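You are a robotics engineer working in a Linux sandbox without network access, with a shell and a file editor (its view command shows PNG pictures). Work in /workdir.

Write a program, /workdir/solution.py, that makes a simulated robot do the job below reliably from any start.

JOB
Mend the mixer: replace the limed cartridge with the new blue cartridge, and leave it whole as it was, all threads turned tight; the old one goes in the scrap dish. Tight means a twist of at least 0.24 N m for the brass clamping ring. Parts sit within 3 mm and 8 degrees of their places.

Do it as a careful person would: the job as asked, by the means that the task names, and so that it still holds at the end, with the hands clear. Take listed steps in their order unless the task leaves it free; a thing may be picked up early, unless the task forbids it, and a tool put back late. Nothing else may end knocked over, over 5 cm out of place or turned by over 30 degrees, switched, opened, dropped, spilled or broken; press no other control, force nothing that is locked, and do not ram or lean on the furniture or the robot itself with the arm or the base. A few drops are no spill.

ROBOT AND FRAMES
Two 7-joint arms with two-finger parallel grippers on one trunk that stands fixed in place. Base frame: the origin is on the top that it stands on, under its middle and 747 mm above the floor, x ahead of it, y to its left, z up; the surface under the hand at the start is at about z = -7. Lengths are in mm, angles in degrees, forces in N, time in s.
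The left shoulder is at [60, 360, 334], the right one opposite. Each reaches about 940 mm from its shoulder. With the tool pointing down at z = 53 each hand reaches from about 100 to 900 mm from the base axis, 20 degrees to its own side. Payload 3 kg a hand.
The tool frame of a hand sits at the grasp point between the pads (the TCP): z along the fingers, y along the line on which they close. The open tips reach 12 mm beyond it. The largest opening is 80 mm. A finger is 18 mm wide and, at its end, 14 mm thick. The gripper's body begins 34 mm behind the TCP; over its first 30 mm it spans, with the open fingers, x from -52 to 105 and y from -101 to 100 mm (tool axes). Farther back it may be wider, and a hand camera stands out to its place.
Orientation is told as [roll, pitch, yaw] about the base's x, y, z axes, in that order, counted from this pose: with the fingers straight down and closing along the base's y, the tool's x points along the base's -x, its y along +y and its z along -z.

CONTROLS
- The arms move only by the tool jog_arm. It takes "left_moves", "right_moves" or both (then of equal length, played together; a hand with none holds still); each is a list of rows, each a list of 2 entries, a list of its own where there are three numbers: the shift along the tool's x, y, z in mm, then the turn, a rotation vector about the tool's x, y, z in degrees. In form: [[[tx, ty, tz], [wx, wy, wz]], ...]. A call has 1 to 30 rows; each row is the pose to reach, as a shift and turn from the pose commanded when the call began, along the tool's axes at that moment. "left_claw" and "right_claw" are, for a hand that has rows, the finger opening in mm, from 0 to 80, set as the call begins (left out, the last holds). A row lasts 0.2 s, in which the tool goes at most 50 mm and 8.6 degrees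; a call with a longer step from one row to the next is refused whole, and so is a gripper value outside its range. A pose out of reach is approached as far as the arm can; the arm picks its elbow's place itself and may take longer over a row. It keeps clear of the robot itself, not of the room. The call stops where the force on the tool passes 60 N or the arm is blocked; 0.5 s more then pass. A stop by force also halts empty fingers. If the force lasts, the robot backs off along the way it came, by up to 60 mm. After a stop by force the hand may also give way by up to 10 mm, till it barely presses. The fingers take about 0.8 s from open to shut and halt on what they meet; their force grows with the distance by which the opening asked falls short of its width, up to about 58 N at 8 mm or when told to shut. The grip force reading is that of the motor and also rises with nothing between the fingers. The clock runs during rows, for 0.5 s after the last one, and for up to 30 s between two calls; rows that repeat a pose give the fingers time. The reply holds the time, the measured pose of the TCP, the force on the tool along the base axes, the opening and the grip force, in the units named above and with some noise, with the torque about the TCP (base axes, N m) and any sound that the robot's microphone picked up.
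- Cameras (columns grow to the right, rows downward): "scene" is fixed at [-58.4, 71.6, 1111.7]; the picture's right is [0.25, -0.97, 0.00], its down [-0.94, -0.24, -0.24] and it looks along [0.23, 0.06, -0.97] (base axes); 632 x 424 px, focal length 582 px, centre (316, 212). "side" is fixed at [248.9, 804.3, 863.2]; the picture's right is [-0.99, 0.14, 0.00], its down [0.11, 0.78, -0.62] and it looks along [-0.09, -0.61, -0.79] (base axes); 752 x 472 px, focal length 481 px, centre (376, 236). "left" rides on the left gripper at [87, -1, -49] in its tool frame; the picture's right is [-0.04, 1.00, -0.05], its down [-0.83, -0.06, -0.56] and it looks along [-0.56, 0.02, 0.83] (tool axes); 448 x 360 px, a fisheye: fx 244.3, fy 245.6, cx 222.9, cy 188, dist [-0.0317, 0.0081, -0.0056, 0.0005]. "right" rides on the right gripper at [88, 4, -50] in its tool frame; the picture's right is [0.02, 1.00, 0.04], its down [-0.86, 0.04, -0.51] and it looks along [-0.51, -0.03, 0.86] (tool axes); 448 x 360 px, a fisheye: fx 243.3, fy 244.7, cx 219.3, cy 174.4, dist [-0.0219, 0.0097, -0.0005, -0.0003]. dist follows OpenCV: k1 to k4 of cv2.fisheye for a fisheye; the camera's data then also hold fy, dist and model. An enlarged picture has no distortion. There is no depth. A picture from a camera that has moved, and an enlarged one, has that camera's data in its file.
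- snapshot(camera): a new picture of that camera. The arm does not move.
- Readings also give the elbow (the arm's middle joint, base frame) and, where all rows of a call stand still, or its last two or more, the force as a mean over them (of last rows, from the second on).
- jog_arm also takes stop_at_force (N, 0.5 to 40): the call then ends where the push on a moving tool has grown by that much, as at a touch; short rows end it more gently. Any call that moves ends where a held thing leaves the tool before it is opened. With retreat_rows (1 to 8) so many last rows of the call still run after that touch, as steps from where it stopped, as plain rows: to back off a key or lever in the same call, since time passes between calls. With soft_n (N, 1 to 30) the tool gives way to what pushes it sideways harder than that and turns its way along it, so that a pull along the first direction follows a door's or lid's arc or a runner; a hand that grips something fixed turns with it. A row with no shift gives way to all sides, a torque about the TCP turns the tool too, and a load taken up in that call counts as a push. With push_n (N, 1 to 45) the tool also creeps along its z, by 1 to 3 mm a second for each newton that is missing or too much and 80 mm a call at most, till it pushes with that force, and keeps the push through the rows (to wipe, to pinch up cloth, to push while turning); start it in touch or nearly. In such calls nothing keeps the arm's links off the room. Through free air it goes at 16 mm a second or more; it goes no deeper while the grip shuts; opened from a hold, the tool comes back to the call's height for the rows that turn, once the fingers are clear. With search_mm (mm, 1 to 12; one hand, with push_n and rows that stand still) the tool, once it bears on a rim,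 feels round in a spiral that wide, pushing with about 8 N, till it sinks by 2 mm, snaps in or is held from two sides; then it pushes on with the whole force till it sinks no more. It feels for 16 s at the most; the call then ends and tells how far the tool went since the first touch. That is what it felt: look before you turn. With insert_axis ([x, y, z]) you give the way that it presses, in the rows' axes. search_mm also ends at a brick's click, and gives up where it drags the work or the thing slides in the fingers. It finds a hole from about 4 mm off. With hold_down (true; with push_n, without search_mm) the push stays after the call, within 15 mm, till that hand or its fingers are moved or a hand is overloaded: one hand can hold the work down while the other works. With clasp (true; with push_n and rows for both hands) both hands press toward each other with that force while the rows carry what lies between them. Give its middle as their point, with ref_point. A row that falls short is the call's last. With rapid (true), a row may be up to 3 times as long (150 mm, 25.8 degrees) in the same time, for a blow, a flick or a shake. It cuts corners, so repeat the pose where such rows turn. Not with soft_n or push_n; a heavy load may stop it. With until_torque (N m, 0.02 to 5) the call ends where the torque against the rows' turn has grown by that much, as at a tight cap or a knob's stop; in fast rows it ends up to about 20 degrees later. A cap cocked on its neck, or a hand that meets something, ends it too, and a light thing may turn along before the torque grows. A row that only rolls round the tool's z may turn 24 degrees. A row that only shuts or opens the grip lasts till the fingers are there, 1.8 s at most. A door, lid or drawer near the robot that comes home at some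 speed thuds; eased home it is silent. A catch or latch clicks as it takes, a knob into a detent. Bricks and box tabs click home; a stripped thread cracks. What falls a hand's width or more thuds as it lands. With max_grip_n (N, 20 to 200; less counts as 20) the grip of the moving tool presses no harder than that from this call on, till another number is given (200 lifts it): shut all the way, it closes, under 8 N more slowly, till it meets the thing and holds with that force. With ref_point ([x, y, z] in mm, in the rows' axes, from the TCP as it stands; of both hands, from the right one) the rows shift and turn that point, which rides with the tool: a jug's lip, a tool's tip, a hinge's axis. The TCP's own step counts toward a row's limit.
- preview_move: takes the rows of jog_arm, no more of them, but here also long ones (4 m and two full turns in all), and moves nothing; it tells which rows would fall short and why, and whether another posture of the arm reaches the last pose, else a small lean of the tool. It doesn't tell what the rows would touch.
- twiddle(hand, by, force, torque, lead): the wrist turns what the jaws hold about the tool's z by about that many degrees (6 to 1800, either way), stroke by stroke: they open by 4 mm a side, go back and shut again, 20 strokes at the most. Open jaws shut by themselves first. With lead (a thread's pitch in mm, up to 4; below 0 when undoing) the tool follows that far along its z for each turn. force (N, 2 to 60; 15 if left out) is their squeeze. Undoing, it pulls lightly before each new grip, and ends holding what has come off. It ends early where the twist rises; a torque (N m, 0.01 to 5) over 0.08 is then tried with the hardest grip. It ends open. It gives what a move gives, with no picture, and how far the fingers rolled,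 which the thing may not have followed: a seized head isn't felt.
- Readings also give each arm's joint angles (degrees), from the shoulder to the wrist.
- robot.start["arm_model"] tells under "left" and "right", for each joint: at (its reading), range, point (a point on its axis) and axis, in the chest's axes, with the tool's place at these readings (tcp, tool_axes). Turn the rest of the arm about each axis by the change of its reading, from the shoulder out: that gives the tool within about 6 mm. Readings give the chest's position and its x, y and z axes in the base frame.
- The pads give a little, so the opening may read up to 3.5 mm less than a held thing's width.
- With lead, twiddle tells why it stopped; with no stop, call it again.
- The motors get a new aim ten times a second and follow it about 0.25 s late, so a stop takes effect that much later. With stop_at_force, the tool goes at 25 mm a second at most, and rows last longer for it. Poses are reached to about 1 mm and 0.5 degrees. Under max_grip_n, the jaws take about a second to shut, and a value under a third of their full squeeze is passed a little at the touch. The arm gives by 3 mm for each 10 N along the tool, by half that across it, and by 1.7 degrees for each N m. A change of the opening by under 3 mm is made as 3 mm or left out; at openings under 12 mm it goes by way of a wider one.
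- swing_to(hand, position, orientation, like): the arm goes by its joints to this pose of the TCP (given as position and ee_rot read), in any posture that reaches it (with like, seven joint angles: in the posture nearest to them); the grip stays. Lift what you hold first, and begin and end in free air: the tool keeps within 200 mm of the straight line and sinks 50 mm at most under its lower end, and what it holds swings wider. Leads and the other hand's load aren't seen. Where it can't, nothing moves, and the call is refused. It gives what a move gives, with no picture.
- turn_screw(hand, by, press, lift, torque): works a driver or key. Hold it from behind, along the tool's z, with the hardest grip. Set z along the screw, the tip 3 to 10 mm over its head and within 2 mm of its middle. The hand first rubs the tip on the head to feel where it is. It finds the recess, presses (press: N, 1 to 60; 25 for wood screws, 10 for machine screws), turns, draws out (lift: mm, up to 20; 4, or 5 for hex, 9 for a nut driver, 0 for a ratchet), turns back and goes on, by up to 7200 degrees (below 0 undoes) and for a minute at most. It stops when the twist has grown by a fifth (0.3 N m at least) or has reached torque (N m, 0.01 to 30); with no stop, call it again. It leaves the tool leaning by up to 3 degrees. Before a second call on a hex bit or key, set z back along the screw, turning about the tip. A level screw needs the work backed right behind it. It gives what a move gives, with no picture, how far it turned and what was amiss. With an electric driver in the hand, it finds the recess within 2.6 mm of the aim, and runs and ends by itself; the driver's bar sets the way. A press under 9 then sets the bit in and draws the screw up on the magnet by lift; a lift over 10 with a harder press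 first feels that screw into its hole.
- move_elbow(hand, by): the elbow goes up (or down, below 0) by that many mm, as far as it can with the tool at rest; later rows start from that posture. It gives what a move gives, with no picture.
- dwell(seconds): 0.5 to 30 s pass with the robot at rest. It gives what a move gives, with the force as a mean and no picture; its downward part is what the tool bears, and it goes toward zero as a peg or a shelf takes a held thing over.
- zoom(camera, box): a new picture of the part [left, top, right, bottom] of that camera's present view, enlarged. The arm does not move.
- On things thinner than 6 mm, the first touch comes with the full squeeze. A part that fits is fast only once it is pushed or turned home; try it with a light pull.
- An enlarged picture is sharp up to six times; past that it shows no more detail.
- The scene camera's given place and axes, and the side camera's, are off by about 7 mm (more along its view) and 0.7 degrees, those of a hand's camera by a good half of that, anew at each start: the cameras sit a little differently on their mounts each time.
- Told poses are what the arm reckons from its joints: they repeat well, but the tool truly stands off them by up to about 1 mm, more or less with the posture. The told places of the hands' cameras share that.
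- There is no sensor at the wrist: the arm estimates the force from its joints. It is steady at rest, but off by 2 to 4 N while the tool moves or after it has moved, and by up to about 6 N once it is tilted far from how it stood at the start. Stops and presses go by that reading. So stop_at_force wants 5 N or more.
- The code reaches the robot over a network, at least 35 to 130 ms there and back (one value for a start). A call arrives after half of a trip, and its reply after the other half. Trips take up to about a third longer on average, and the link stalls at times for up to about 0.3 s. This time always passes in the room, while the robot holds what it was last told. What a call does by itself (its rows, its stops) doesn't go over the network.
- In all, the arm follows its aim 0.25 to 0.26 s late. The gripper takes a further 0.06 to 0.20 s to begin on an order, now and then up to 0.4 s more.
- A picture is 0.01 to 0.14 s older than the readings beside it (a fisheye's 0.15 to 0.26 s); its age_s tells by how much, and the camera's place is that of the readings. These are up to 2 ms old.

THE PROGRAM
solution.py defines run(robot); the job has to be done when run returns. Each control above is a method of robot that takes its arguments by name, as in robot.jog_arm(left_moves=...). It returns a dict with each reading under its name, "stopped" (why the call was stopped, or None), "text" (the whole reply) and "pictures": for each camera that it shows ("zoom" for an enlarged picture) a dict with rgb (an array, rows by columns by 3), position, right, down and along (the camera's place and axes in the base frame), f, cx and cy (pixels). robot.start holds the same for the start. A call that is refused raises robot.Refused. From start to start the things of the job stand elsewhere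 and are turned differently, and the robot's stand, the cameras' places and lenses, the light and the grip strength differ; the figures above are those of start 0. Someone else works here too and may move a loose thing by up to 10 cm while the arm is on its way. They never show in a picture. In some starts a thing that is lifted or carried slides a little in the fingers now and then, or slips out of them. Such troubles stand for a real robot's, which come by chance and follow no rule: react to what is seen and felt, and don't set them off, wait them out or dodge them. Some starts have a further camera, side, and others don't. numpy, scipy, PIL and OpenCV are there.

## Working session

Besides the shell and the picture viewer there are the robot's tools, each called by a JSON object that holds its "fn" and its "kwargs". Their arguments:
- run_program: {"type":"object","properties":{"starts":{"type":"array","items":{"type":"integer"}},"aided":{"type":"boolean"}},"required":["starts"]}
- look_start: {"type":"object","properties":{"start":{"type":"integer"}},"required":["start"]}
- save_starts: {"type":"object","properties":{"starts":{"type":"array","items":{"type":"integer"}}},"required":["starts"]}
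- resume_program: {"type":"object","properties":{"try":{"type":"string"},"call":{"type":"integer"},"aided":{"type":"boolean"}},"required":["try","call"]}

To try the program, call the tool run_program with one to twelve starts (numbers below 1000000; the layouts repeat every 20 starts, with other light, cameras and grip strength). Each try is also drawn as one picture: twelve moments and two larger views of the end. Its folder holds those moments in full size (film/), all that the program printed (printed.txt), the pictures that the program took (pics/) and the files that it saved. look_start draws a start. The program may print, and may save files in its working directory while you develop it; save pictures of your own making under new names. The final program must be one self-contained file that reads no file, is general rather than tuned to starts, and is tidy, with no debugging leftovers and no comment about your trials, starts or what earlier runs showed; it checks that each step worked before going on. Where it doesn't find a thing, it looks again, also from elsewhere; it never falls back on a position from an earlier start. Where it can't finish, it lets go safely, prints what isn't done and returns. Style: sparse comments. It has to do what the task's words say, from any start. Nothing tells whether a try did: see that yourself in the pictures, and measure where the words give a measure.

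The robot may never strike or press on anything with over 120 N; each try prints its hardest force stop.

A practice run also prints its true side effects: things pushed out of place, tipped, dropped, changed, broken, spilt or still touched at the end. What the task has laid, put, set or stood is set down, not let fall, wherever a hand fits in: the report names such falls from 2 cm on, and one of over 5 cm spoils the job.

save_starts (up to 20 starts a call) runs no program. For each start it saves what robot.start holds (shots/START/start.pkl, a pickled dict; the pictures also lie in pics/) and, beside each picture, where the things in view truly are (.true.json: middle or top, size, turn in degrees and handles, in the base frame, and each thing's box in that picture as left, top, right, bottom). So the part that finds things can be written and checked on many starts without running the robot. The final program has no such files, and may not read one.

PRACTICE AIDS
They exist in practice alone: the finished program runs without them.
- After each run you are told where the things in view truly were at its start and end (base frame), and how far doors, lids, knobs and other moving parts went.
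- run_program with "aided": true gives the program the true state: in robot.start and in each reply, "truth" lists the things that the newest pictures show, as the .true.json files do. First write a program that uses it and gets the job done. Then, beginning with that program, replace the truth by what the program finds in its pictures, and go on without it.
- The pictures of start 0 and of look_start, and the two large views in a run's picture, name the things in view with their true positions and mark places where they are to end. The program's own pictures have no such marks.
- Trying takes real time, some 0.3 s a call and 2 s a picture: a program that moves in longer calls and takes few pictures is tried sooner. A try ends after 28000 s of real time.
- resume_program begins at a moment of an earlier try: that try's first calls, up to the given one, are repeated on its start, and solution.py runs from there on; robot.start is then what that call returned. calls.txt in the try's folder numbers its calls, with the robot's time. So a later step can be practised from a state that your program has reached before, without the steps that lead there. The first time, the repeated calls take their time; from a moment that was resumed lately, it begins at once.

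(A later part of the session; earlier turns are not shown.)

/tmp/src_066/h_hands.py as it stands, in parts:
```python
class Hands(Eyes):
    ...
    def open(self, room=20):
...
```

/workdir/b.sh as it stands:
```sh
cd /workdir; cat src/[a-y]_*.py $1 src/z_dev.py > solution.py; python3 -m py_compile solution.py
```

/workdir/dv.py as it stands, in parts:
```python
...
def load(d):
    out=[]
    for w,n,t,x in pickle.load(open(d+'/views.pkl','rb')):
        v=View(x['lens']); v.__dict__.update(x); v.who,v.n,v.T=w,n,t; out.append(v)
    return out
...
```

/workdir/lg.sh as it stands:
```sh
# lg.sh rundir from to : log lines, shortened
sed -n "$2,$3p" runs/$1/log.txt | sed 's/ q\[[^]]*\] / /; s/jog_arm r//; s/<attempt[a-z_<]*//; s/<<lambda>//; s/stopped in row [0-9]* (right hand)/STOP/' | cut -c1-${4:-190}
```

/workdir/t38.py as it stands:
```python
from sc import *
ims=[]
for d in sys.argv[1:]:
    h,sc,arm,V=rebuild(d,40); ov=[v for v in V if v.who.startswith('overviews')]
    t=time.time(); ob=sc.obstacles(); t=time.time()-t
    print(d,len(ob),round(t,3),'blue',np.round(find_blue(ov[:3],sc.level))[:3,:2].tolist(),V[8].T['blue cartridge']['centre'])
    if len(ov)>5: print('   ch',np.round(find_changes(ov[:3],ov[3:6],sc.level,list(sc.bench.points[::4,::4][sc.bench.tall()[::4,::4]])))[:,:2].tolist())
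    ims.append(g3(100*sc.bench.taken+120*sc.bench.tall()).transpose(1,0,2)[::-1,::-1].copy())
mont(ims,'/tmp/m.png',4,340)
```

```bash
cd /workdir && python3 - <<'EOF'
import pickle
EV=pickle.load(open('/tmp/lost.pkl','rb'))
for e in EV:
    if (e['run'],e['name']) in (('054_start73','chrome shroud'),('056_start77','brass clamping ring')):
        print(e['run'],e['name'],e['last'],{k:(v.get('centre'),v.get('yaw')) for k,v in e['T'].items() if 'centre' in v})
EOF
for s in 116 119 122 121; do echo == $s; grep -n "^####" runs/066_start$s/log.txt | grep -v "hold \|still" | cut -c1-150 | head -70; done
```

```text
054_start73 chrome shroud [505.2 -26.  195.6] {'blue cartridge': ([358.0, 74.0, 37.0], 122.0), 'chrome shroud': ([462.0, 48.0, 25.0], -159.0), 'mixer lever': ([380.0, -49.0, 12.0], -102.0), 'basin mixer leaflet': ([615.0, 369.0, 138.0], -88.0), 'red scrap dish': ([241.0, -4.0, 9.0], -136.0), 'brass clamping ring': ([294.0, 169.0, 118.0], -47.0), 'limed cartridge': ([292.0, 170.0, 121.0], -102.0)}
056_start77 brass clamping ring [310.9   4.8 191.8] {'blue cartridge': ([395.0, -13.0, 35.0], -3.0), 'chrome shroud': ([361.0, -144.0, 11.0], -169.0), 'mixer lever': ([221.0, 188.0, 12.0], -76.0), 'basin mixer leaflet': ([508.0, 320.0, 140.0], -85.0), 'red scrap dish': ([226.0, -147.0, 10.0], -54.0), 'limed cartridge': ([248.0, 28.0, 110.0], -76.0), 'brass clamping ring': ([367.0, -56.0, 6.0], -14.0)}
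056_start77 brass clamping ring [365.  -56.3  15.9] {'blue cartridge': ([395.0, -13.0, 35.0], -3.0), 'chrome shroud': ([361.0, -144.0, 11.0], -169.0), 'mixer lever': ([221.0, 188.0, 12.0], -76.0), 'basin mixer leaflet': ([508.0, 320.0, 140.0], -85.0), 'red scrap dish': ([226.0, -147.0, 10.0], -54.0), 'limed cartridge': ([248.0, 28.0, 110.0], -76.0), 'brass clamping ring': ([471.0, -120.0, 6.0], -45.0)}
== 116
40:#### cap0 [293.7   3.6 165.1] 1.0 felt 165.0
41:#### cap [293.7   3.6 165. ] 187.4 1.0 0.14 8
44:#### plan lever 0 slants [0, 0] tilt 0 [330. 165.  14.] [ 0.  0. 16.]
51:####   loose lever 4 0 pop
71:####   set -0.3
79:#### plan shroud 0 slants [0, 0] tilt 0 [ 375. -140.   16.] [ 0.  0. 19.]
87:####   loose shroud 4 0 pop
90:#### ! step: the shroud does not come up
112:#### locate shroud [258.1  48.6  -2.4] [0. 0. 1.] [ -35.5   44.5 -149.6] 0.0
122:#### locate shroud [338.9 -39.5  -3. ] [0. 0. 1.] [  45.3  -43.5 -150.1] 0.0
133:#### locate shroud [284.7  14.1  -2.9] [0. 0. 1.] [  -8.9   10.1 -150. ] 0.0
143:#### locate shroud [293.3   3.7 106.5] [0. 0. 1.] [ -0.3  -0.4 -40.6] 0.44
146:#### plan shroud 1 slants [1, 0] tilt 0 [ 375. -140.   16.] [ 0.  0. 19.]
154:####   loose shroud 4 0 
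173:####   set -0.7
180:#### plan ring 0 slants [0, 0] tilt 0 [450. -50.  14.] [ 0.  0. 17.]
230:####   undone 6
246:####   set 0.1
252:#### plan limed cartridge 10 slants [25, 25] tilt 0 [112. -98.  65.] [ 0.  0. 64.]
265:####   loose limed cartridge 7 2.2 
277:#### dish [112.5 -99.   15. ] [ 0.  -1.5 18. ]
289:####   set 0.1
305:#### locate limed cartridge [113.8 -97.9   0.6] [0. 0. 1.] [ 1.4  0.8 -0.5] 0.42
307:#### dish [112.5 -99.   15. ] [ 0.  0. 18.]
322:#### locate blue cartridge [ 216.8 -183.9   -3. ] [0. 0. 1.] [-2.2 -0.9  0. ] 0.5
323:#### lug -143.3 0.91
336:#### plan blue cartridge 10 slants [25, 25] tilt 0 [255. 245.  61.] [ 0.  0. 64.]
352:#### ! step: the right hand was stopped in row 27 (right hand): the held thing left the tool; the commanded pose is now the measured one
376:#### locate blue cartridge [335.2 261.7   9.7] [ 0.6  0.8 -0. ] [ 80.4  17.2 -92.2] 0.46
381:#### plan blue cartridge 205 slants [12, 12] tilt 90 [268. 267.  13.] [-3.  0. 64.]
396:#### ! step: the right hand was stopped in row 7 (right hand): the held thing left the tool; the commanded pose is now the measured one
420:#### locate blue cartridge [208.2 254.1   9. ] [0.5 0.9 0. ] [-27.7  42.6 -31. ] 0.38
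433:#### locate blue cartridge [284.2  86.4  -3.4] [0. 0. 1.] [  48.3 -125.1  -43.3] 0.18
447:#### locate blue cartridge [207.9 253.9   8.4] [0.5 0.9 0. ] [-28.1  42.4 -31.5] 0.41
457:#### plan blue cartridge 230 slants [1, 0] tilt 90 [240. 245.  27.] [-17.   0.  24.]
487:####   set -1.0
505:#### locate blue cartridge [239.4 215.5   9. ] [0.5 0.9 0. ] [3.4 3.7 0.1] 0.43
508:#### plan blue cartridge 66 slants [36, 54] tilt 0 [259. 245.  62.] [-4.  0. 65.]
536:####   set 0.5
555:#### locate blue cartridge [254.9 243.2  -3.4] [0. 0. 1.] [ 0.1 -0.5 -1. ] 0.47
556:#### lug -41.5 0.86
559:#### plan blue cartridge 0 slants [0, 0] tilt 0 [294.   4. 141.] [ 0.  0. 61.]
587:####   on blue cartridge -0.4  [ 0.6  0.4 -0.4]
595:####   touch  [-4.7  0.6  0.5] [0.5 0.4 0.1]
596:####   press  [-4.7  0.6  0.5] [0.5 0.4 0.1]
607:#### locate ring [450.2 -49.7  -3.6] [0. 0. 1.] [ 0.2  0.2 -0.7] 0.53
610:#### plan ring 0 slants [0, 0] tilt 0 [294.   4. 125.] [ 0.  0. 17.]
638:####   on ring 3.9  [ 0.  -0.4  3.9]
643:####   tq 170 [0.16] 0.19
650:####   tq 170 [0.09] 0.09
657:####   tq 170 [0.13] 0.14
664:####   tq 170 [0.16] 0.15
671:####   tq 170 [0.13] 0.16
680:####   tq 134 [0.04, 0.58] 0.15
681:####   tight 5
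692:#### locate shroud [ 375.9 -138.8   -3.7] [0. 0. 1.] [0.7 0.7 0. ] 0.42
695:#### plan shroud 0 slants [0, 0] tilt 0 [294.   4. 125.] [ 0.  0. 19.]
705:#### ! step: the shroud does not come up
724:#### locate shroud [ 376.9 -136.7   -3.6] [0. 0. 1.] [  0.7   1.7 -19.5] 0.41
727:#### plan shroud 0 slants [0, 0] tilt 0 [294.   4. 125.] [ 0.  0. 19.]
758:####   on shroud 0.2 snap [-0.5 -0.2  0.2]
771:#### locate lever [331.3 164.2  -2.8] [0. 0. 1.] [0.4 0.4 0.5] 0.44
774:#### plan lever 0 slants [0, 0] tilt 0 [294.   4. 155.] [ 0.  0. 16.]
805:####   on lever 1.7  [0.5 0.1 1.7]
813:####   touch  [-2.3  0.   0.3] [ 0.3 -0.2  1.7]
826:####   press snap [-6.6 -5.1 37.4] [ 0.1 -0.5  0.6]
829:####   askew -0.1 [-0.2  0.   0. ]
849:#### locate limed cartridge [113.6 -97.8   0.5] [0. 0. 1.] [-0.3  0.1 -0.2] 0.48
851:#### dish [112.5 -99.   15. ] [ 0.  0. 18.]
853:#### DONE
== 119
39:#### cap0 [309.5  47.6 163.9] 1.021 felt 164.5
40:#### cap [309.5  47.5 164.4] 187.4 1.02 0.32 8
43:#### plan lever 0 slants [0, 0] tilt 0 [260. 205.   9.] [ 0.  0. 16.]
50:####   loose lever 4 0 pop
67:####   set 0.9
76:#### plan shroud 0 slants [0, 0] tilt 0 [460. -20.  12.] [ 0.  0. 20.]
87:####   loose shroud 4 0 pop
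109:####   set 0.5
115:#### plan ring 0 slants [0, 0] tilt 0 [ 295. -115.   10.] [ 0.  0. 17.]
163:####   undone 6
179:####   set 0.1
186:#### plan limed cartridge 0 slants [0, 0] tilt 0 [ 410. -185.   59.] [ 0.  0. 62.]
193:####   loose limed cartridge 6 0 
204:#### dish [ 410.5 -185.4   11. ] [ 0.9 -0.2 18. ]
218:####   set 0.2
232:#### locate limed cartridge [ 410.7 -184.7   -3.1] [0. 0. 1.] [ 0.1  0.7 -0.3] 0.44
234:#### dish [ 411.6 -183.1   11. ] [ 1.1  2.3 18. ]
247:#### locate blue cartridge [154.   61.8  -6.6] [0. 0. 1.] [-2.   1.8  0.4] 0.46
248:#### lug -121.0 0.92
262:#### plan blue cartridge 144 slants [60, 60] tilt 0 [505.  80.  58.] [ 0.  0. 65.]
290:####   set 1.0
308:#### locate blue cartridge [506.   79.5  -6.7] [0. 0. 1.] [ 0.4  0.1 -0.7] 0.49
309:#### lug -61.5 0.58
312:#### plan blue cartridge 0 slants [0, 0] tilt 0 [309.  48. 140.] [ 0.  0. 62.]
330:#### ! step: the right hand was stopped in row 12 (right hand): the held thing left the tool; the commanded pose is now the measured one
352:#### locate blue cartridge [409.2 117.1   6.9] [ 0.7 -0.7 -0. ] [  46.7   53.5 -122.4] 0.46
355:#### plan blue cartridge 17 slants [12, 78] tilt 0 [507.  79.  58.] [-2.  0. 65.]
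378:####   set 0.9
393:#### locate blue cartridge [505.4  81.1  -6.6] [0. 0. 1.] [-0.1  0.8 -0.5] 0.51
394:#### lug -69.8 0.68
397:#### plan blue cartridge 0 slants [0, 0] tilt 0 [309.  48. 140.] [ 0.  0. 62.]
419:####   on blue cartridge 0.1  [-0.3  0.2  0.1]
429:####   touch  [-0.3  0.9  1.8] [ 0.1 -0.1  0.1]
430:####   press  [-0.3  0.9  1.8] [ 0.1 -0.1  0.1]
441:#### locate ring [ 296.3 -116.8   -6.7] [0. 0. 1.] [ 0.8 -1.6  0.3] 0.53
444:#### plan ring 0 slants [0, 0] tilt 0 [309.  48. 124.] [ 0.  0. 17.]
455:#### ! step: the ring does not come up
466:#### locate ring [ 293.9 -115.3   -6.7] [0. 0. 1.] [-2.4  1.5 -0. ] 0.54
469:#### plan ring 0 slants [0, 0] tilt 0 [309.  48. 124.] [ 0.  0. 17.]
484:#### ! step: the right hand was stopped in row 6 (right hand): the held thing left the tool; the commanded pose is now the measured one
503:#### locate ring [ 293.6 -122.3   -6.6] [0. 0. 1.] [   0.1   -6.4 -165.8] 0.54
506:#### plan ring 0 slants [0, 0] tilt 0 [309.  48. 124.] [ 0.  0. 17.]
526:####   on ring 5.3  [0.1 0.2 5.3]
530:####   tq 171 [0.1] 0.06
537:####   tq 171 [0.03] 0.02
545:####   tq 171 [-0.05] -0.05
552:####   tq 171 [-0.03] -0.09
559:####   tq 171 [-0.12] -0.02
566:####   tq 171 [-0.02] -0.01
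575:####   tq 35 [-0.14, 0.26, 0.58] -0.1
576:####   tight 6
587:#### locate shroud [460.2 -20.7  -6.6] [0. 0. 1.] [ 0.1 -0.5 -0. ] 0.49
590:#### plan shroud 0 slants [0, 0] tilt 0 [309.  48. 124.] [ 0.  0. 20.]
616:####   on shroud 1.5  [0.4 0.1 1.5]
626:####   touch  [-1.1  0.2  2. ] [ 0.1 -0.   1.1]
634:####   press snap [-3.8 -3.4 28.4] [ 0.4  0.1 -0.2]
647:#### locate lever [259.9 205.   -6.7] [0. 0. 1.] [-0.6 -0.4 -0.6] 0.49
650:#### plan lever 0 slants [0, 0] tilt 0 [309.  48. 153.] [ 0.  0. 16.]
672:####   on lever 0.9  [0.1 0.4 0.9]
682:####   touch  [-1.3  0.3  2. ] [0.6 0.1 1.9]
687:####   press snap [-0.8  0.6  7.9] [ 0.1 -0.5  0.7]
690:####   askew 0.3 [0.3 0.  0. ]
700:#### locate limed cartridge [ 410.7 -184.7   -2.8] [0. 0. 1.] [ 0.  -0.1  0.3] 0.53
702:#### dish [ 414.9 -183.5   11. ] [ 3.2 -0.4 18. ]
706:#### DONE
== 122
40:#### cap0 [265.6 206.2 158.8] 1.003 felt 158.7
41:#### cap [265.6 206.2 158.7] 187.8 1.003 0.2 8
44:#### plan lever 0 slants [0, 0] tilt 0 [360.  70.   7.] [ 0.  0. 16.]
54:####   loose lever 7 2.2 pop
70:####   set -0.1
76:#### plan shroud 0 slants [0, 0] tilt 0 [430. 185.   9.] [ 0.  0. 19.]
85:####   loose shroud 4 0 pop
104:####   set 0.2
110:#### plan ring 0 slants [0, 0] tilt 0 [470.  80.   7.] [ 0.  0. 17.]
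159:####   undone 6
161:#### ! step: the ring does not come up
185:#### locate ring [252.2 278.   -8.8] [0. 0. 1.] [ -13.1   72.  -175.1] 0.0
195:#### locate ring [254.  279.6   7. ] [-0.1  0.9  0.3] [ -11.3   73.7 -159.2] 0.32
208:#### locate ring [267.3 282.   10.2] [-0.1  0.9  0.3] [   2.    76.  -156.1] 0.28
222:#### locate ring [266.7 286.2  10. ] [-0.1  1.   0.1] [   1.5   80.2 -156.2] 0.25
241:#### locate ring [ 118.4 -261.9   24.3] [-0.  1.  0.] [-146.9 -467.9 -142. ] 0.35
260:#### locate ring [265.3 206.1 110.4] [-0.1  0.4  0.9] [ -0.    0.1 -55.8] 0.5
263:#### plan ring 4 slants [6, 25] tilt 0 [470.  80.   9.] [ 0.  0. 19.]
272:####   undone 0
288:####   set 0.1
295:#### plan limed cartridge 0 slants [0, 0] tilt 0 [211. -19.  55.] [ 0.  0. 61.]
308:####   loose limed cartridge 6 1.2 
319:#### dish [211.8 -18.1   8.2] [ 0.9  0.5 18. ]
330:####   set -0.1
343:#### locate limed cartridge [211.8 -18.4  -5.7] [0. 0. 1.] [ 0.  -0.6  0.2] 0.56
345:#### dish [213.2 -15.9   8.2] [ 1.4  2.1 18. ]
370:#### locate blue cartridge [107.2 138.8  -9.3] [0. 0. 1.] [-0.8  3.8  0.5] 0.57
371:#### lug -76.3 0.86
384:#### plan blue cartridge 105 slants [0, 0] tilt 0 [350. -40.  60.] [ 0.  0. 70.]
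407:####   set 0.2
423:#### locate blue cartridge [350.1 -40.2  -9.2] [0. 0. 1.] [ 0.3 -0.4  0.4] 0.59
424:#### lug -123.9 1.08
427:#### plan blue cartridge 1 slants [0, 0] tilt 0 [266. 206. 135.] [ 0.  0. 61.]
457:####   on blue cartridge 0.3  [0.1 0.7 0.3]
469:####   touch  [-1.4 -1.   2.9] [-0.4  0.  -0.4]
470:####   press  [-1.4 -1.   2.9] [-0.4  0.  -0.4]
481:#### locate ring [469.9  80.7  -9.8] [0. 0. 1.] [-0.3  0.3 -0.1] 0.62
484:#### plan ring 0 slants [0, 0] tilt 0 [266. 206. 118.] [ 0.  0. 17.]
507:####   on ring 4.9  [0.3 0.2 4.9]
511:####   tq 182 [-0.23] -0.14
519:####   tq 182 [0.0] 0.02
526:####   tq 182 [-0.08] -0.06
534:####   tq 182 [0.07] 0.09
541:####   tq 182 [-0.03] 0.01
553:####   tq 189 [0.14, 0.37, 0.37, 0.37, 0.51, 0.66] 0.07
554:####   tight 5
565:#### locate shroud [430.  185.3  -9.2] [0. 0. 1.] [-0.5 -0.4  0.3] 0.53
568:#### plan shroud 0 slants [0, 0] tilt 0 [266. 206. 118.] [ 0.  0. 19.]
593:####   on shroud 1.4  [0.9 0.4 1.4]
602:####   touch  [ 0.2 -0.4  3.2] [-0.1 -0.1  0.8]
611:####   press snap [-1.4 -4.9 26. ] [-0.2 -0.3 -0.6]
622:#### locate lever [360.   70.4 -10. ] [0. 0. 1.] [-0.2  0.1 -0.1] 0.52
625:#### plan lever 0 slants [0, 0] tilt 0 [266. 206. 148.] [ 0.  0. 16.]
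648:####   on lever 0.8  [-0.  -0.1  0.8]
655:####   touch  [ 1.4 -0.4  1.3] [0.5 0.2 1.4]
662:####   press snap [ 1.8 -1.2 11.3] [-0.2 -0.1  0.3]
665:####   askew 0.7 [-0.1  0.1  0. ]
675:#### locate limed cartridge [212.2 -18.2  -5.8] [0. 0. 1.] [ 0.4  0.2 -0.2] 0.58
677:#### dish [211.  -16.7   8.2] [-2.2 -0.8 18. ]
679:#### DONE
== 121
40:#### cap0 [259.6 152.1 147.9] 0.914 felt 147.5
41:#### cap [259.6 152.1 147.6] 189.8 0.915 0.16 8
44:#### plan lever 0 slants [0, 0] tilt 0 [260. -15.  10.] [ 0.  0. 16.]
52:####   loose lever 6 0 pop
61:#### ! step: the right hand was stopped in row 15 (right hand): the held thing left the tool; the commanded pose is now the measured one
82:#### locate lever [251.4 -25.2  -5.4] [0. 0. 1.] [ -9.4 -10.1 -30.5] 0.54
85:#### plan shroud 0 slants [0, 0] tilt 0 [365. -15.  10.] [ 0.  0. 16.]
93:####   loose shroud 6 0 pop
110:####   set 0.7
116:#### plan ring 0 slants [0, 0] tilt 0 [475.   5.  10.] [ 0.  0. 16.]
167:####   undone 6
183:####   set 2.4
191:#### plan limed cartridge 14 slants [40, 40] tilt 0 [ 150. -196.   58.] [ 0.  0. 60.]
200:####   loose limed cartridge 4 0 
216:#### dish [ 150.  -198.    11.9] [ 0.  -1.5 18. ]
229:####   set 0.6
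254:#### locate limed cartridge [ 149.7 -198.4   -3.7] [0. 0. 1.] [-0.4 -0.5 -2.2] 0.48
256:#### dish [ 152.5 -194.4   11.9] [ 2.5  3.6 18. ]
271:#### locate blue cartridge [325.9 116.7  -5.6] [0. 0. 1.] [1.9 2.7 0.5] 0.54
272:#### lug -103.6 0.51
275:#### plan blue cartridge 54 slants [0, 0] tilt 0 [260. 152. 136.] [ 0.  0. 66.]
301:####   on blue cartridge -0.3  [-0.   0.6 -0.3]
310:####   touch  [0.7 0.6 0.6] [ 0.5  0.2 -0.2]
311:####   press  [0.7 0.6 0.6] [ 0.5  0.2 -0.2]
322:#### locate ring [474.9   5.8  -5.8] [0. 0. 1.] [-0.4  0.1 -2.1] 0.53
325:#### plan ring 0 slants [0, 0] tilt 0 [260. 152. 112.] [ 0.  0. 16.]
357:####   on ring 5.0  [-0.3  0.   5. ]
361:####   tq 179 [0.27] 0.23
372:####   tq 179 [0.46] 0.46
380:####   tq 179 [0.46] 0.42
387:####   tq 179 [0.16] 0.17
394:####   tq 179 [0.13] 0.16
401:####   tq 179 [0.25] 0.28
409:####   tq 83 [0.39, 1.09] 0.35
410:####   tight 6
421:#### locate shroud [365.4 -15.   -5.5] [0. 0. 1.] [ 0.2 -0.4 -0.1] 0.5
424:#### plan shroud 0 slants [0, 0] tilt 0 [260. 152. 110.] [ 0.  0. 16.]
439:#### ! step: the right hand was stopped in row 4 (right hand): the held thing left the tool; the commanded pose is now the measured one
458:#### locate shroud [365.5 -35.6  -5.2] [0. 0. 1.] [  1.1 -20.6 -90.1] 0.49
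461:#### plan shroud 0 slants [0, 0] tilt 0 [260. 152. 110.] [ 0.  0. 16.]
484:####   on shroud 1.5  [0.1 0.3 1.5]
493:####   touch  [0.4 0.8 1.4] [0.1 0.6 0.8]
499:####   press snap [ 0.5 -2.1 12.2] [ 0.1  0.6 -0.5]
510:#### locate lever [251.4 -25.2  -5.9] [0. 0. 1.] [-0.1 -0.  -0.5] 0.53
513:#### plan lever 4 slants [0, 0] tilt 0 [260. 152. 139.] [ 0.  0. 16.]
540:####   on lever 0.8  [ 0.5 -0.   0.8]
548:####   touch  [ 1.5 -1.3  3. ] [0.2 0.1 1.3]
559:####   press snap [-3.6 -5.5 31.7] [-0.   0.1 -0. ]
562:####   askew -4.0 [ 0.6 -0.2  0. ]
585:#### locate limed cartridge [ 149.8 -198.2   -3.7] [0. 0. 1.] [ 0.1  0.2 -0. ] 0.48
587:#### dish [ 151.5 -195.    11.9] [-1.  -0.6 18. ]
589:#### DONE
```

```bash
cd /workdir && sh lg.sh 066_start121 502 563 200; grep -n "T mixer lever" runs/066_start121/log.txt | head -3; cat runs/066_start121/printed.txt; ls runs/066_start121; cat t37.py
```

```text
375 travel<look_round<locate<fetch  t565.5 {'right_claw': 80.0} p[226.0, -42.6, 163.6] [-0.1, 0.1, 30.2] F[1.8, -0.7, 0.4] Tz0.5 w79.4/0.1  
376 look_round<locate<fetch<put_on zoom
377 look_round<locate<fetch<put_on preview_move right every row is in reach
378 travel<look_round<locate<fetch  t570.8 {'right_claw': 80.0} p[279.8, -39.1, 163.9] [0.1, 0.1, 150.0] F[1.0, 0.9, -0.7] Tz0.22 w79.4/0.0  
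379 look_round<locate<fetch<put_on zoom
380 look_round<locate<fetch<put_on preview_move right every row is in reach
381 travel<look_round<locate<fetch  t577.3 {'right_claw': 80.0} p[268.3, 52.9, 147.8] [-0.2, 9.6, -20.1] F[1.6, 1.6, 0.0] Tz0.32 w79.4/0.1  
382 look_round<locate<fetch<put_on zoom
#### locate lever [251.4 -25.2  -5.9] [0. 0. 1.] [-0.1 -0.  -0.5] 0.53
383 in_reach<plan<fetch<put_on preview_move right every row is in reach
384 in_reach<plan<fetch<put_on preview_move right every row is in reach
#### plan lever 4 slants [0, 0] tilt 0 [260. 152. 139.] [ 0.  0. 16.]
385 travel<take<pick_up<fetch  t586.8 {'right_claw': 50.8} p[252.0, -25.6, 66.4] [0.4, 0.3, 168.5] F[1.0, -1.0, 0.3] Tz0.24 w50.5/0.0  
386 travel<take<pick_up<fetch  t587.6 {'right_claw': 50.8} p[251.8, -25.7, 66.6] [0.4, 0.3, 168.6] F[1.1, -1.0, 0.2] Tz0.24 w50.5/0.1  
387 take<pick_up<fetch<put_on zoom
####   still lever [-0.5  0.1 -0.1] 0.61
388 take<pick_up<fetch<put_on  t591.2 {'stop_at_force': 12} p[251.8, -25.7, 15.4] [0.4, 0.3, 168.5] F[-0.1, 0.2, 0.7] Tz0.37 w50.5/0.0  
389 take<pick_up<fetch<put_on  t592.2  p[252.1, -26.0, 11.2] [0.3, 0.3, 168.5] F[1.1, -0.5, -0.8] Tz0.29 w50.5/0.0  
390 take<pick_up<fetch<put_on  t593.0  p[251.3, -25.5, 11.3] [0.2, -0.2, 168.6] F[0.7, 0.6, 0.3] Tz0.28 w50.5/0.2  
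391 close<take<pick_up<fetch  t595.0 {'max_grip_n': 70, 'right_claw': 0.0} p[251.5, -25.5, 11.3] [0.1, -0.2, 168.5] F[0.9, -1.2, 0.3] Tz0.28 w36.5/40.0  
        T mixer lever [221.0, -19.0, 7.0] y-102.0 t0 z[-5.0, 19.0]
392 lift_clear<pick_up<fetch<put_on  t596.2  p[251.7, -25.9, 31.1] [0.2, -0.1, 168.5] F[0.8, 0.2, -1.6] Tz0.34 w36.5/40.1  
        T mixer lever [222.0, -20.0, 27.0] y-102.0 t0 z[14.0, 39.0]
393 check_hold<lift_clear<pick_up<fetch zoom
        T mixer lever [222.0, -20.0, 26.0] y-102.0 t0 z[14.0, 39.0]
####   hold 18 [-0.7 -0.1  0.2] [ 0.   0.3 -0.6] 0.62 0.2
394 easiest<put_on<press_home<fit_lever preview_move right every row is in reach
395 travel<carry<put_on<press_home  t601.1  p[260.2, 152.0, 173.4] [0.4, -0.1, -170.3] F[0.2, -1.1, 0.2] Tz0.42 w36.5/39.9  
        T mixer lever [230.0, 147.0, 169.0] y-81.0 t0 z[156.0, 181.0]
396 travel<carry<put_on<press_home  t602.0  p[259.8, 152.3, 172.8] [0.1, -0.4, -170.0] F[0.8, 0.8, -0.9] Tz0.35 w36.5/39.5  
        T mixer lever [230.0, 147.0, 168.0] y-80.0 t0 z[156.0, 181.0]
397 check_hold<carry<put_on<press_home zoom
####   hold 18 [-0.1 -0.1 -0.2] [-0.   0.5  0. ] 0.57 0.2
398 lower<put_on<press_home<fit_lever  t604.5 {'stop_at_force': 10} p[260.3, 152.3, 148.7] [0.1, -0.4, -170.0] F[1.0, 0.4, -0.9] Tz0.17 w36.5/39.7  
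        T mixer lever [230.0, 147.0, 144.0] y-80.0 t0 z[132.0, 157.0]
399 lower<put_on<press_home<fit_lever  t607.3 {'stop_at_force': 7} p[260.2, 152.2, 140.9] [0.1, -0.3, -170.0] F[1.3, -0.3, 1.1] Tz0.17 w36.5/40.1 STOP: the force on the tool changed by as much as was 
        T mixer lever [230.0, 147.0, 136.0] y-80.0 t0 z[124.0, 149.0]
400 lower<put_on<press_home<fit_lever  t609.0 {'stop_at_force': 7} p[260.3, 152.1, 140.9] [0.1, -0.3, -170.0] F[1.9, -0.1, 1.2] Tz0.17 w36.5/39.3 STOP: the force on the tool changed by as much as was 
####   on lever 0.8  [ 0.5 -0.   0.8]
401 open<let_go<press_home<fit_lever  t610.0 {'right_claw': 56.5} p[260.2, 152.1, 140.8] [0.1, -0.3, -170.0] F[2.1, 0.6, 0.4] Tz0.17 w56.2/0.2  
        T mixer lever [230.0, 149.0, 136.0] y-85.0 t0 z[124.0, 149.0]
402 let_go<press_home<fit_lever  t611.2  p[260.5, 151.8, 195.7] [0.1, -0.3, -170.0] F[1.2, -1.0, -0.2] Tz0.27 w56.2/0.1  
403 press_home<fit_lever  t612.7 {'right_claw': 0.0} p[259.6, 152.0, 188.9] [-0.1, -0.1, -170.0] F[0.7, -0.9, 0.8] Tz0.26 w0.0/31.6  
404 press_home<fit_lever  t613.7  p[259.1, 151.8, 168.4] [-0.1, -0.1, -170.0] F[1.9, 0.5, 1.2] Tz0.6 w0.0/30.7  
405 press_home<fit_lever  t615.9 {'stop_at_force': 6} p[259.3, 152.1, 160.5] [0.0, -0.1, -170.0] F[0.9, -0.4, 1.5] Tz0.47 w0.0/30.9 STOP: the force on the tool changed by as much as was asked; the com
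406 press_home<fit_lever  t617.1 {'stop_at_force': 6} p[259.8, 152.2, 160.5] [0.0, -0.1, -170.0] F[1.5, -1.3, 3.0] Tz0.46 w0.0/31.3 STOP: the force on the tool changed by as much as was asked; the com
####   touch  [ 1.5 -1.3  3. ] [0.2 0.1 1.3]
407 press_home<fit_lever  t618.4  p[259.7, 152.1, 160.5] [-0.2, 0.0, -170.0] F[2.1, -0.4, 6.3] Tz0.47 w0.0/30.8  
408 press_home<fit_lever  t619.6  p[259.6, 152.1, 160.4] [-0.2, 0.0, -170.0] F[1.7, -1.4, 10.4] Tz0.47 w0.0/31.1  
409 press_home<fit_lever  t620.8  p[259.6, 152.5, 160.4] [-0.2, 0.0, -170.0] F[1.2, -2.9, 14.8] Tz0.47 w0.0/31.1  
410 press_home<fit_lever  t622.0  p[259.6, 152.4, 160.3] [-0.3, 0.1, -170.0] F[1.2, -2.0, 18.1] Tz0.46 w0.0/31.0  
411 press_home<fit_lever  t623.2  p[259.7, 152.4, 160.3] [-0.3, 0.1, -170.0] F[-0.9, -2.6, 22.4] Tz0.46 w0.0/30.8  
412 press_home<fit_lever  t624.4  p[259.7, 152.3, 160.2] [-0.5, 0.1, -170.0] F[-0.5, -1.9, 25.8] Tz0.47 w0.0/31.1  
413 press_home<fit_lever  t625.7  p[259.7, 152.3, 160.2] [-0.5, 0.1, -170.0] F[-1.0, -3.3, 30.0] Tz0.47 w0.0/30.6  
        T mixer lever [230.0, 149.0, 136.0] y-85.0 t0 z[124.0, 148.0]
414 press_home<fit_lever  t626.9  p[259.6, 152.2, 159.2] [-0.4, 0.1, -170.0] F[-3.6, -5.5, 31.7] Tz0.44 w0.0/31.3  snap
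        T mixer lever [229.0, 149.0, 135.0] y-85.0 t0 z[123.0, 147.0]
####   press snap [-3.6 -5.5 31.7] [-0.   0.1 -0. ]
415 press_home<fit_lever  t628.1  p[258.6, 148.8, 214.3] [-0.1, -0.1, -170.0] F[1.1, -0.6, -0.9] Tz0.2 w0.0/31.1  
416 fit_lever zoom
####   askew -4.0 [ 0.6 -0.2  0. ]
417 look_round<locate<scrap_old preview_move right every row is in reach
51:        T mixer lever [230.0, 146.0, 141.0] y-80.0 t0 z[128.0, 153.0]
54:        T mixer lever [230.0, 146.0, 169.0] y-80.0 t0 z[157.0, 182.0]
58:        T mixer lever [230.0, 146.0, 169.0] y-80.0 t0 z[157.0, 181.0]
! step: the right hand was stopped in row 15 (right hand): the held thing left the tool; the commanded pose is now the measured one
! step: the right hand was stopped in row 4 (right hand): the held thing left the tool; the commanded pose is now the measured one
The mixer is mended, and the limed cartridge is in the scrap dish.
DONE
calls 440 time 654.3
calls.txt
film
film.png
log.txt
pics
printed.txt
solution.py
views.pkl
import glob,re
for f in sorted(glob.glob('runs/0[3-9]*/log.txt')):
    L=open(f).read()
    if '#### DONE' not in L: continue
    lv=re.findall(r'T mixer lever \[.*?\] y(\S+)',L); bl=re.findall(r'T blue cartridge \[.*?\] y(\S+) t(\S+)',L)
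    m=re.search(r'#### cap \[.*\] (\S+) (\S+)',L)
    if not bl or not m: continue
    fr=float(m[1])+90; w=lambda a:(a+180)%360-180
    i=L.rfind('on blue'); before=re.findall(r'T blue cartridge \[.*?\] y(\S+)',L[:i])[-1]
    j=L.find('on ring',i); mid=re.findall(r'T blue cartridge \[.*?\] y(\S+)',L[:j])[-1]
    print(f.split('/')[1][-3:].strip('t'),'%d/%d/%d'%(w(float(before)-fr),w(float(mid)-fr),w(float(bl[-1][0])-fr))+('*' if 'on2' in L[i:j] else ''),'L%d'%w(float(lv[-1])-fr),end='; ')
```

```bash
cd /workdir && sh b.sh && python3 t38.py 066_start114 066_start115 2>&1 | tail -3; cat ev.py
```

```text
    conv = _array_converter(obj)
ValueError: setting an array element with a sequence. The requested array has an inhomogeneous shape after 2 dimensions. The detected shape was (2, 2) + inhomogeneous part.
import sys,re
# ev.py RUN [part-prefix] [n]: events of the drop cycles that failed (or of the named part)
d=sys.argv[1]; who=sys.argv[2] if len(sys.argv)>2 else ''; n=int(sys.argv[3]) if len(sys.argv)>3 else 8
T={}; out=[]; pv=0; print('==',d); call=0
for i,l in enumerate(open('runs/%s/log.txt'%d),1):
    l=l.rstrip()
    m=re.match(r'\s+T (.*?) (\[.*?\]) y(\S+) t(\S+)',l)
    if m: T[m[1]]='%s y%s t%s'%(m[2].replace('.0','').replace(', ',' '),m[3].replace('.0',''),m[4])
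    if 'fall short' in l: pv+=1
    if re.match(r'\d',l): call=l.split()[0]
    if l.startswith('####') and not re.match(r'#### +(cap|hold|tq|still|dish|lug|touch|press|undone|loose|set -?[0-2]\.)',l):
        s=re.sub(r' +',' ',l[5:]).replace(' cartridge','').replace('the ','').replace('[ ','[').replace(' ]',']').replace('-0. ','0 ').replace('. ',' ').replace('.]',']').strip()
        if 'was dropped' in s: continue
        if s.startswith('!') and ':' in s: s='!'+s.split(':',1)[1]
        if s.startswith('locate'):
            s=re.sub(r'\[[^\[]*\] (\S+)$',r'\1',s)+' T '+' '.join(v for k,v in T.items() if s.split()[1] in k)
        s=re.sub(r'(\d\d)\.\d',r'\1',s)
        if s.startswith('DROP') and not any('DROP' in o or '!' in o for o in out): out=[]
        out.append('%d/%s %s'%(i,call,s[:135])+(' (%d sh)'%pv if pv>5 else '')); pv=0
        if s.startswith(('OK','FAIL','DONE','TROUBLE')):
            if (who and any(who in o for o in out)) or (not who and s.startswith(('FAIL','TROUBLE'))): print('\n'.join(out[:n])); print('   ...',len(out),out[-1])
            out=[]
```

{"fn": "run_program", "kwargs": {"starts": [114,122,126,127,128,129,130,131,132,133], "aided": true}}

```text
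start 114: the program ran to its end; ended at 584 s after 366 calls; force stops 0; side effects: none; picture: runs/067_start114/film.png
truly, at the start (base frame, mm): blue cartridge middle [246.0, 14.0, 31.0], turned 141.0 degrees; chrome shroud middle [249.0, 159.0, 110.0], turned -78.0 degrees; mixer lever middle [218.0, 152.0, 141.0], turned -78.0 degrees; scrap dish top [141.0, -28.0, -1.0], turned -2.0 degrees; basin mixer leaflet middle [484.0, 434.0, 134.0], turned -82.0 degrees
truly, at the end (base frame, mm): blue cartridge middle [247.0, 158.0, 110.0], turned -79.0 degrees; chrome shroud middle [249.0, 159.0, 110.0], turned -78.0 degrees; mixer lever middle [218.0, 152.0, 141.0], turned -78.0 degrees; limed cartridge middle [141.0, -28.0, 35.0], turned 32.0 degrees; scrap dish top [141.0, -28.0, -1.0], turned -2.0 degrees
The mixer is mended, and the limed cartridge is in the scrap dish.
DONE
calls 366 time 583.5

start 122: the program ran to its end; ended at 630 s after 435 calls; force stops 0; side effects: none; picture: runs/067_start122/film.png
truly, at the start (base frame, mm): blue cartridge middle [105.0, 138.0, 28.0], turned -75.0 degrees; chrome shroud middle [265.0, 206.0, 111.0], turned -82.0 degrees; mixer lever middle [232.0, 201.0, 145.0], turned -82.0 degrees; scrap dish top [211.0, -18.0, -6.0], turned -132.0 degrees; basin mixer leaflet middle [512.0, 592.0, 114.0], turned -67.0 degrees
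truly, at the end (base frame, mm): blue cartridge middle [264.0, 206.0, 111.0], turned -82.0 degrees; chrome shroud middle [265.0, 206.0, 111.0], turned -82.0 degrees; mixer lever middle [232.0, 201.0, 145.0], turned -82.0 degrees; limed cartridge middle [211.0, -19.0, 32.0], turned -89.0 degrees; scrap dish top [211.0, -18.0, -6.0], turned -132.0 degrees
The mixer is mended, and the limed cartridge is in the scrap dish.
DONE
calls 435 time 629.5

start 126: the program ran to its end; ended at 634 s after 401 calls; force stops 0; side effects: none; picture: runs/067_start126/film.png
truly, at the start (base frame, mm): blue cartridge middle [162.0, 38.0, 26.0], turned 75.0 degrees; chrome shroud middle [305.0, 139.0, 101.0], turned -95.0 degrees; mixer lever middle [274.0, 141.0, 131.0], turned -95.0 degrees; scrap dish top [238.0, -96.0, -4.0], turned -120.0 degrees; basin mixer leaflet middle [660.0, 383.0, 121.0], turned -98.0 degrees
truly, at the end (base frame, mm): blue cartridge middle [303.0, 139.0, 101.0], turned -95.0 degrees; chrome shroud middle [305.0, 139.0, 101.0], turned -95.0 degrees; mixer lever middle [275.0, 143.0, 131.0], turned -98.0 degrees; limed cartridge middle [237.0, -95.0, 30.0], turned -88.0 degrees; scrap dish top [238.0, -96.0, -4.0], turned -120.0 degrees
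The mixer is mended, and the limed cartridge is in the scrap dish.
DONE
calls 401 time 633.8

start 127: the program ran to its end; ended at 640 s after 426 calls; force stops 0; side effects: none; picture: runs/067_start127/film.png
truly, at the start (base frame, mm): blue cartridge middle [142.0, 140.0, 26.0], turned -151.0 degrees; chrome shroud middle [222.0, 204.0, 104.0], turned -76.0 degrees; mixer lever middle [191.0, 196.0, 136.0], turned -76.0 degrees; scrap dish top [171.0, -70.0, -6.0], turned -42.0 degrees; basin mixer leaflet middle [440.0, 552.0, 123.0], turned -91.0 degrees
truly, at the end (base frame, mm): blue cartridge middle [221.0, 203.0, 104.0], turned -76.0 degrees; chrome shroud middle [222.0, 204.0, 104.0], turned -75.0 degrees; mixer lever middle [191.0, 196.0, 136.0], turned -76.0 degrees; limed cartridge middle [170.0, -72.0, 30.0], turned -89.0 degrees; scrap dish top [171.0, -70.0, -6.0], turned -42.0 degrees
The mixer is mended, and the limed cartridge is in the scrap dish.
DONE
calls 426 time 639.6

start 128: the program ran to its end; ended at 524 s after 349 calls; force stops 0; side effects: none; picture: runs/067_start128/film.png
truly, at the start (base frame, mm): blue cartridge middle [389.0, -23.0, 33.0], turned 83.0 degrees; chrome shroud middle [323.0, 91.0, 119.0], turned -95.0 degrees; mixer lever middle [288.0, 94.0, 154.0], turned -95.0 degrees; scrap dish top [215.0, -73.0, -3.0], turned -43.0 degrees; basin mixer leaflet middle [632.0, 339.0, 121.0], turned -104.0 degrees
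truly, at the end (base frame, mm): blue cartridge middle [322.0, 91.0, 120.0], turned -96.0 degrees; chrome shroud middle [323.0, 91.0, 119.0], turned -95.0 degrees; mixer lever middle [288.0, 94.0, 154.0], turned -95.0 degrees; limed cartridge middle [213.0, -74.0, 37.0], turned -89.0 degrees; scrap dish top [215.0, -73.0, -3.0], turned -43.0 degrees
The mixer is mended, and the limed cartridge is in the scrap dish.
DONE
calls 349 time 523.8

start 129: the program ran to its end; ended at 674 s after 427 calls; force stops 0; side effects: none; picture: runs/067_start129/film.png
truly, at the start (base frame, mm): blue cartridge middle [333.0, 15.0, 34.0], turned 160.0 degrees; chrome shroud middle [279.0, -79.0, 112.0], turned -102.0 degrees; mixer lever middle [248.0, -73.0, 144.0], turned -102.0 degrees; scrap dish top [76.0, -157.0, 1.0], turned -166.0 degrees; basin mixer leaflet middle [626.0, 85.0, 140.0], turned -87.0 degrees
truly, at the end (base frame, mm): blue cartridge middle [278.0, -79.0, 113.0], turned -104.0 degrees; chrome shroud middle [279.0, -79.0, 112.0], turned -102.0 degrees; mixer lever middle [248.0, -73.0, 144.0], turned -102.0 degrees; limed cartridge middle [75.0, -157.0, 38.0], turned -27.0 degrees; scrap dish top [76.0, -157.0, 1.0], turned -166.0 degrees
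The mixer is mended, and the limed cartridge is in the scrap dish.
DONE
calls 427 time 674.4

start 130: the program ran to its end; ended at 630 s after 403 calls; force stops 0; side effects: none; picture: runs/067_start130/film.png
truly, at the start (base frame, mm): blue cartridge middle [248.0, 99.0, 30.0], turned 16.0 degrees; chrome shroud middle [303.0, -49.0, 105.0], turned -75.0 degrees; mixer lever middle [274.0, -57.0, 135.0], turned -75.0 degrees; scrap dish top [216.0, -171.0, -1.0], turned -74.0 degrees
truly, at the end (base frame, mm): blue cartridge middle [302.0, -49.0, 105.0], turned -77.0 degrees; chrome shroud middle [303.0, -49.0, 105.0], turned -75.0 degrees; mixer lever middle [274.0, -57.0, 135.0], turned -75.0 degrees; limed cartridge middle [219.0, -174.0, 34.0], turned 59.0 degrees; scrap dish top [216.0, -171.0, -1.0], turned -74.0 degrees
! step: the lever has moved
The mixer is mended, and the limed cartridge is in the scrap dish.
DONE
calls 403 time 630.3

start 131: the program ran to its end; ended at 632 s after 407 calls; force stops 0; side effects: none; picture: runs/067_start131/film.png
truly, at the start (base frame, mm): blue cartridge middle [162.0, -100.0, 33.0], turned -84.0 degrees; chrome shroud middle [288.0, 96.0, 113.0], turned -89.0 degrees; mixer lever middle [255.0, 95.0, 145.0], turned -89.0 degrees; scrap dish top [319.0, -75.0, 0.0], turned -92.0 degrees; basin mixer leaflet middle [572.0, 296.0, 138.0], turned -103.0 degrees; red scrap dish middle [319.0, -75.0, 7.0], turned -92.0 degrees
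truly, at the end (base frame, mm): blue cartridge middle [286.0, 96.0, 113.0], turned -87.0 degrees; chrome shroud middle [288.0, 96.0, 113.0], turned -89.0 degrees; mixer lever middle [255.0, 95.0, 145.0], turned -88.0 degrees; limed cartridge middle [315.0, -75.0, 37.0], turned -89.0 degrees; scrap dish top [319.0, -75.0, 0.0], turned -92.0 degrees
! step: the right hand was stopped in row 5 (right hand): the held thing left the tool; the commanded pose is now the measured one
The mixer is mended, and the limed cartridge is in the scrap dish.
DONE
calls 407 time 632.3

start 132: the program ran to its end; ended at 685 s after 370 calls; force stops 0; side effects: none; picture: runs/067_start132/film.png
truly, at the start (base frame, mm): blue cartridge middle [313.0, -82.0, 25.0], turned -164.0 degrees; chrome shroud middle [284.0, 53.0, 101.0], turned -76.0 degrees; mixer lever middle [253.0, 46.0, 132.0], turned -76.0 degrees; scrap dish top [131.0, -165.0, -6.0], turned -118.0 degrees; basin mixer leaflet middle [595.0, 315.0, 132.0], turned -79.0 degrees
truly, at the end (base frame, mm): blue cartridge middle [282.0, 53.0, 101.0], turned -77.0 degrees; chrome shroud middle [284.0, 53.0, 101.0], turned -76.0 degrees; mixer lever middle [253.0, 46.0, 132.0], turned -77.0 degrees; limed cartridge middle [132.0, -165.0, 29.0], turned -1.0 degrees; scrap dish top [131.0, -165.0, -6.0], turned -118.0 degrees
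The mixer is mended, and the limed cartridge is in the scrap dish.
DONE
calls 370 time 685.1

start 133: the program ran to its end; ended at 804 s after 457 calls; force stops 2, the hardest at 69 N; side effects: none; picture: runs/067_start133/film.png
truly, at the start (base frame, mm): blue cartridge middle [358.0, 74.0, 37.0], turned 122.0 degrees; chrome shroud middle [293.0, 169.0, 121.0], turned -102.0 degrees; mixer lever middle [260.0, 177.0, 155.0], turned -102.0 degrees; limed cartridge middle [292.0, 170.0, 121.0], turned -102.0 degrees; scrap dish top [241.0, -4.0, 2.0], turned -136.0 degrees; basin mixer leaflet middle [615.0, 369.0, 138.0], turned -88.0 degrees; red scrap dish middle [241.0, -4.0, 9.0], turned -136.0 degrees
truly, at the end (base frame, mm): blue cartridge middle [292.0, 170.0, 121.0], turned -102.0 degrees; chrome shroud middle [293.0, 169.0, 121.0], turned -103.0 degrees; mixer lever middle [260.0, 177.0, 155.0], turned -102.0 degrees; limed cartridge middle [239.0, -4.0, 41.0], turned -88.0 degrees; scrap dish top [241.0, -4.0, 2.0], turned -136.0 degrees
! step: the limed cartridge does not come up
The mixer is mended, and the limed cartridge is in the scrap dish.
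DONE
calls 457 time 804.0
```

```bash
cd /workdir && cp -r src /tmp/src_067; grep -n "passed its limit" runs/067_start133/log.txt | cut -c1-260; grep -n "^####" runs/067_start133/log.txt | grep -v "hold \|still" | cut -c1-150 | head -50
```

```text
214:164 lift_clear<pick_up<lift_for<scrap_old jog_arm r t237.8  p[293.2, 168.6, 149.0] [-0.1, 0.7, 2.1] F[2.1, 2.1, 0.3] Tz-0.04 w9.4/57.0 q[44, 22, 22, 121, -12, 40, 72] stopped in row 3 (right hand): the force on the tool passed its limit at 68 N (the readin
218:166 lift_clear<recover<attempt<work jog_arm r t239.9  p[293.2, 168.5, 149.4] [-0.2, 0.8, 1.9] F[1.8, 1.9, 0.1] Tz0.0 w9.4/57.2 q[44, 22, 22, 121, -11, 40, 72] stopped in row 5 (right hand): the force on the tool passed its limit at 69 N (the readings are f
39:#### cap0 [293.7 169.2 169.4] 1.009 felt 168.6
40:#### cap [293.7 169.2 168.8] 167.4 1.011 0.27 8
43:#### plan lever 4 slants [0, 0] tilt 0 [415. -55.  15.] [ 0.  0. 16.]
51:####   loose lever 6 0 pop
70:####   set -0.4
76:#### plan shroud 0 slants [0, 0] tilt 0 [ 310. -125.   18.] [ 0.  0. 19.]
86:####   loose shroud 6 0 pop
105:####   set -0.3
112:#### plan ring 0 slants [0, 0] tilt 0 [525. -30.  16.] [ 0.  0. 17.]
163:####   undone 6
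178:####   set -0.1
187:#### plan limed cartridge 0 slants [0, 0] tilt 0 [242.  -6.  64.] [ 0.  0. 62.]
213:####   loose limed cartridge 15 5 
216:#### ! step: the limed cartridge does not come up
243:#### locate limed cartridge [271.6 200.9  63. ] [-0.5 -0.4 -0.8] [-20.6  32.5 -23.8] 0.21
253:#### locate limed cartridge [310.5 220.1  89.5] [-0.4 -0.4 -0.8] [18.4 51.8  2.6] 0.2
265:#### locate limed cartridge [293.9 169.7  86.4] [-0. -0.  1.] [ 1.7  1.3 -0.4] 0.6
267:#### dish [243.8   0.8  16.9] [ 2.2  6.8 18. ]
270:#### plan limed cartridge 1 slants [2, 0] tilt 0 [244.   1.  64.] [ 0.  0. 62.]
292:####   loose limed cartridge 11 5 
303:#### dish [240.7  -4.2  16.9] [-3. -5. 18.]
315:####   set 0.1
328:#### locate limed cartridge [241.3  -4.2   2.5] [0. 0. 1.] [-0.1 -0.4 -0.5] 0.64
330:#### dish [242.8  -2.1  16.9] [ 2.1  2.2 18. ]
343:#### locate blue cartridge [356.   73.4  -1.3] [0. 0. 1.] [ 2.   1.4 -0.2] 0.61
344:#### lug 122.2 0.91
347:#### plan blue cartridge 3 slants [0, 0] tilt 0 [294. 169. 144.] [ 0.  0. 62.]
375:####   on blue cartridge 0.1  [0.5 0.6 0.1]
383:####   touch  [ 0.7 -1.3  0.5] [0.3 0.2 0. ]
384:####   press  [ 0.7 -1.3  0.5] [0.3 0.2 0. ]
396:#### locate ring [525.1 -29.8  -1.9] [0. 0. 1.] [ 0.2 -0.2 -0.8] 0.61
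399:#### plan ring 0 slants [0, 0] tilt 0 [294. 169. 128.] [ 0.  0. 17.]
429:####   on ring 6.9  [0.5 0.1 6.9]
435:####   on2 3.7  [-0.1 -0.2  3.7]
439:####   tq 170 [0.08] 0.13
446:####   tq 169 [0.03] 0.06
453:####   tq 169 [0.05] 0.05
460:####   tq 169 [0.18] 0.21
467:####   tq 169 [0.14] 0.16
486:####   tq 168 [0.03, 0.43, 0.46, 0.39, 0.42, 0.44, 0.46] 0.21
503:####   tq 2 [-0.03, 0.19, 0.15, 0.07, 0.21, 0.5, 0.52] 0.05
504:####   tight 6
515:#### locate shroud [ 310.1 -124.3   -1.4] [0. 0. 1.] [ 0.6  0.4 -0.1] 0.53
518:#### plan shroud 0 slants [0, 0] tilt 0 [294. 169. 128.] [ 0.  0. 19.]
542:####   on shroud 15.6  [ 1.   0.1 15.6]
547:####   on2 1.1  [-0.4  0.5  1.1]
556:####   touch  [ 0.4 -0.5  1.9] [ 0.3 -0.   0.9]
564:####   press snap [-1.5 -2.1 17.1] [ 0.3 -0.1 -0.5]
575:#### locate lever [416.6 -54.   -1.6] [0. 0. 1.] [ 0.   0.2 -0.1] 0.54
578:#### plan lever 4 slants [0, 0] tilt 0 [294. 169. 158.] [ 0.  0. 16.]
```

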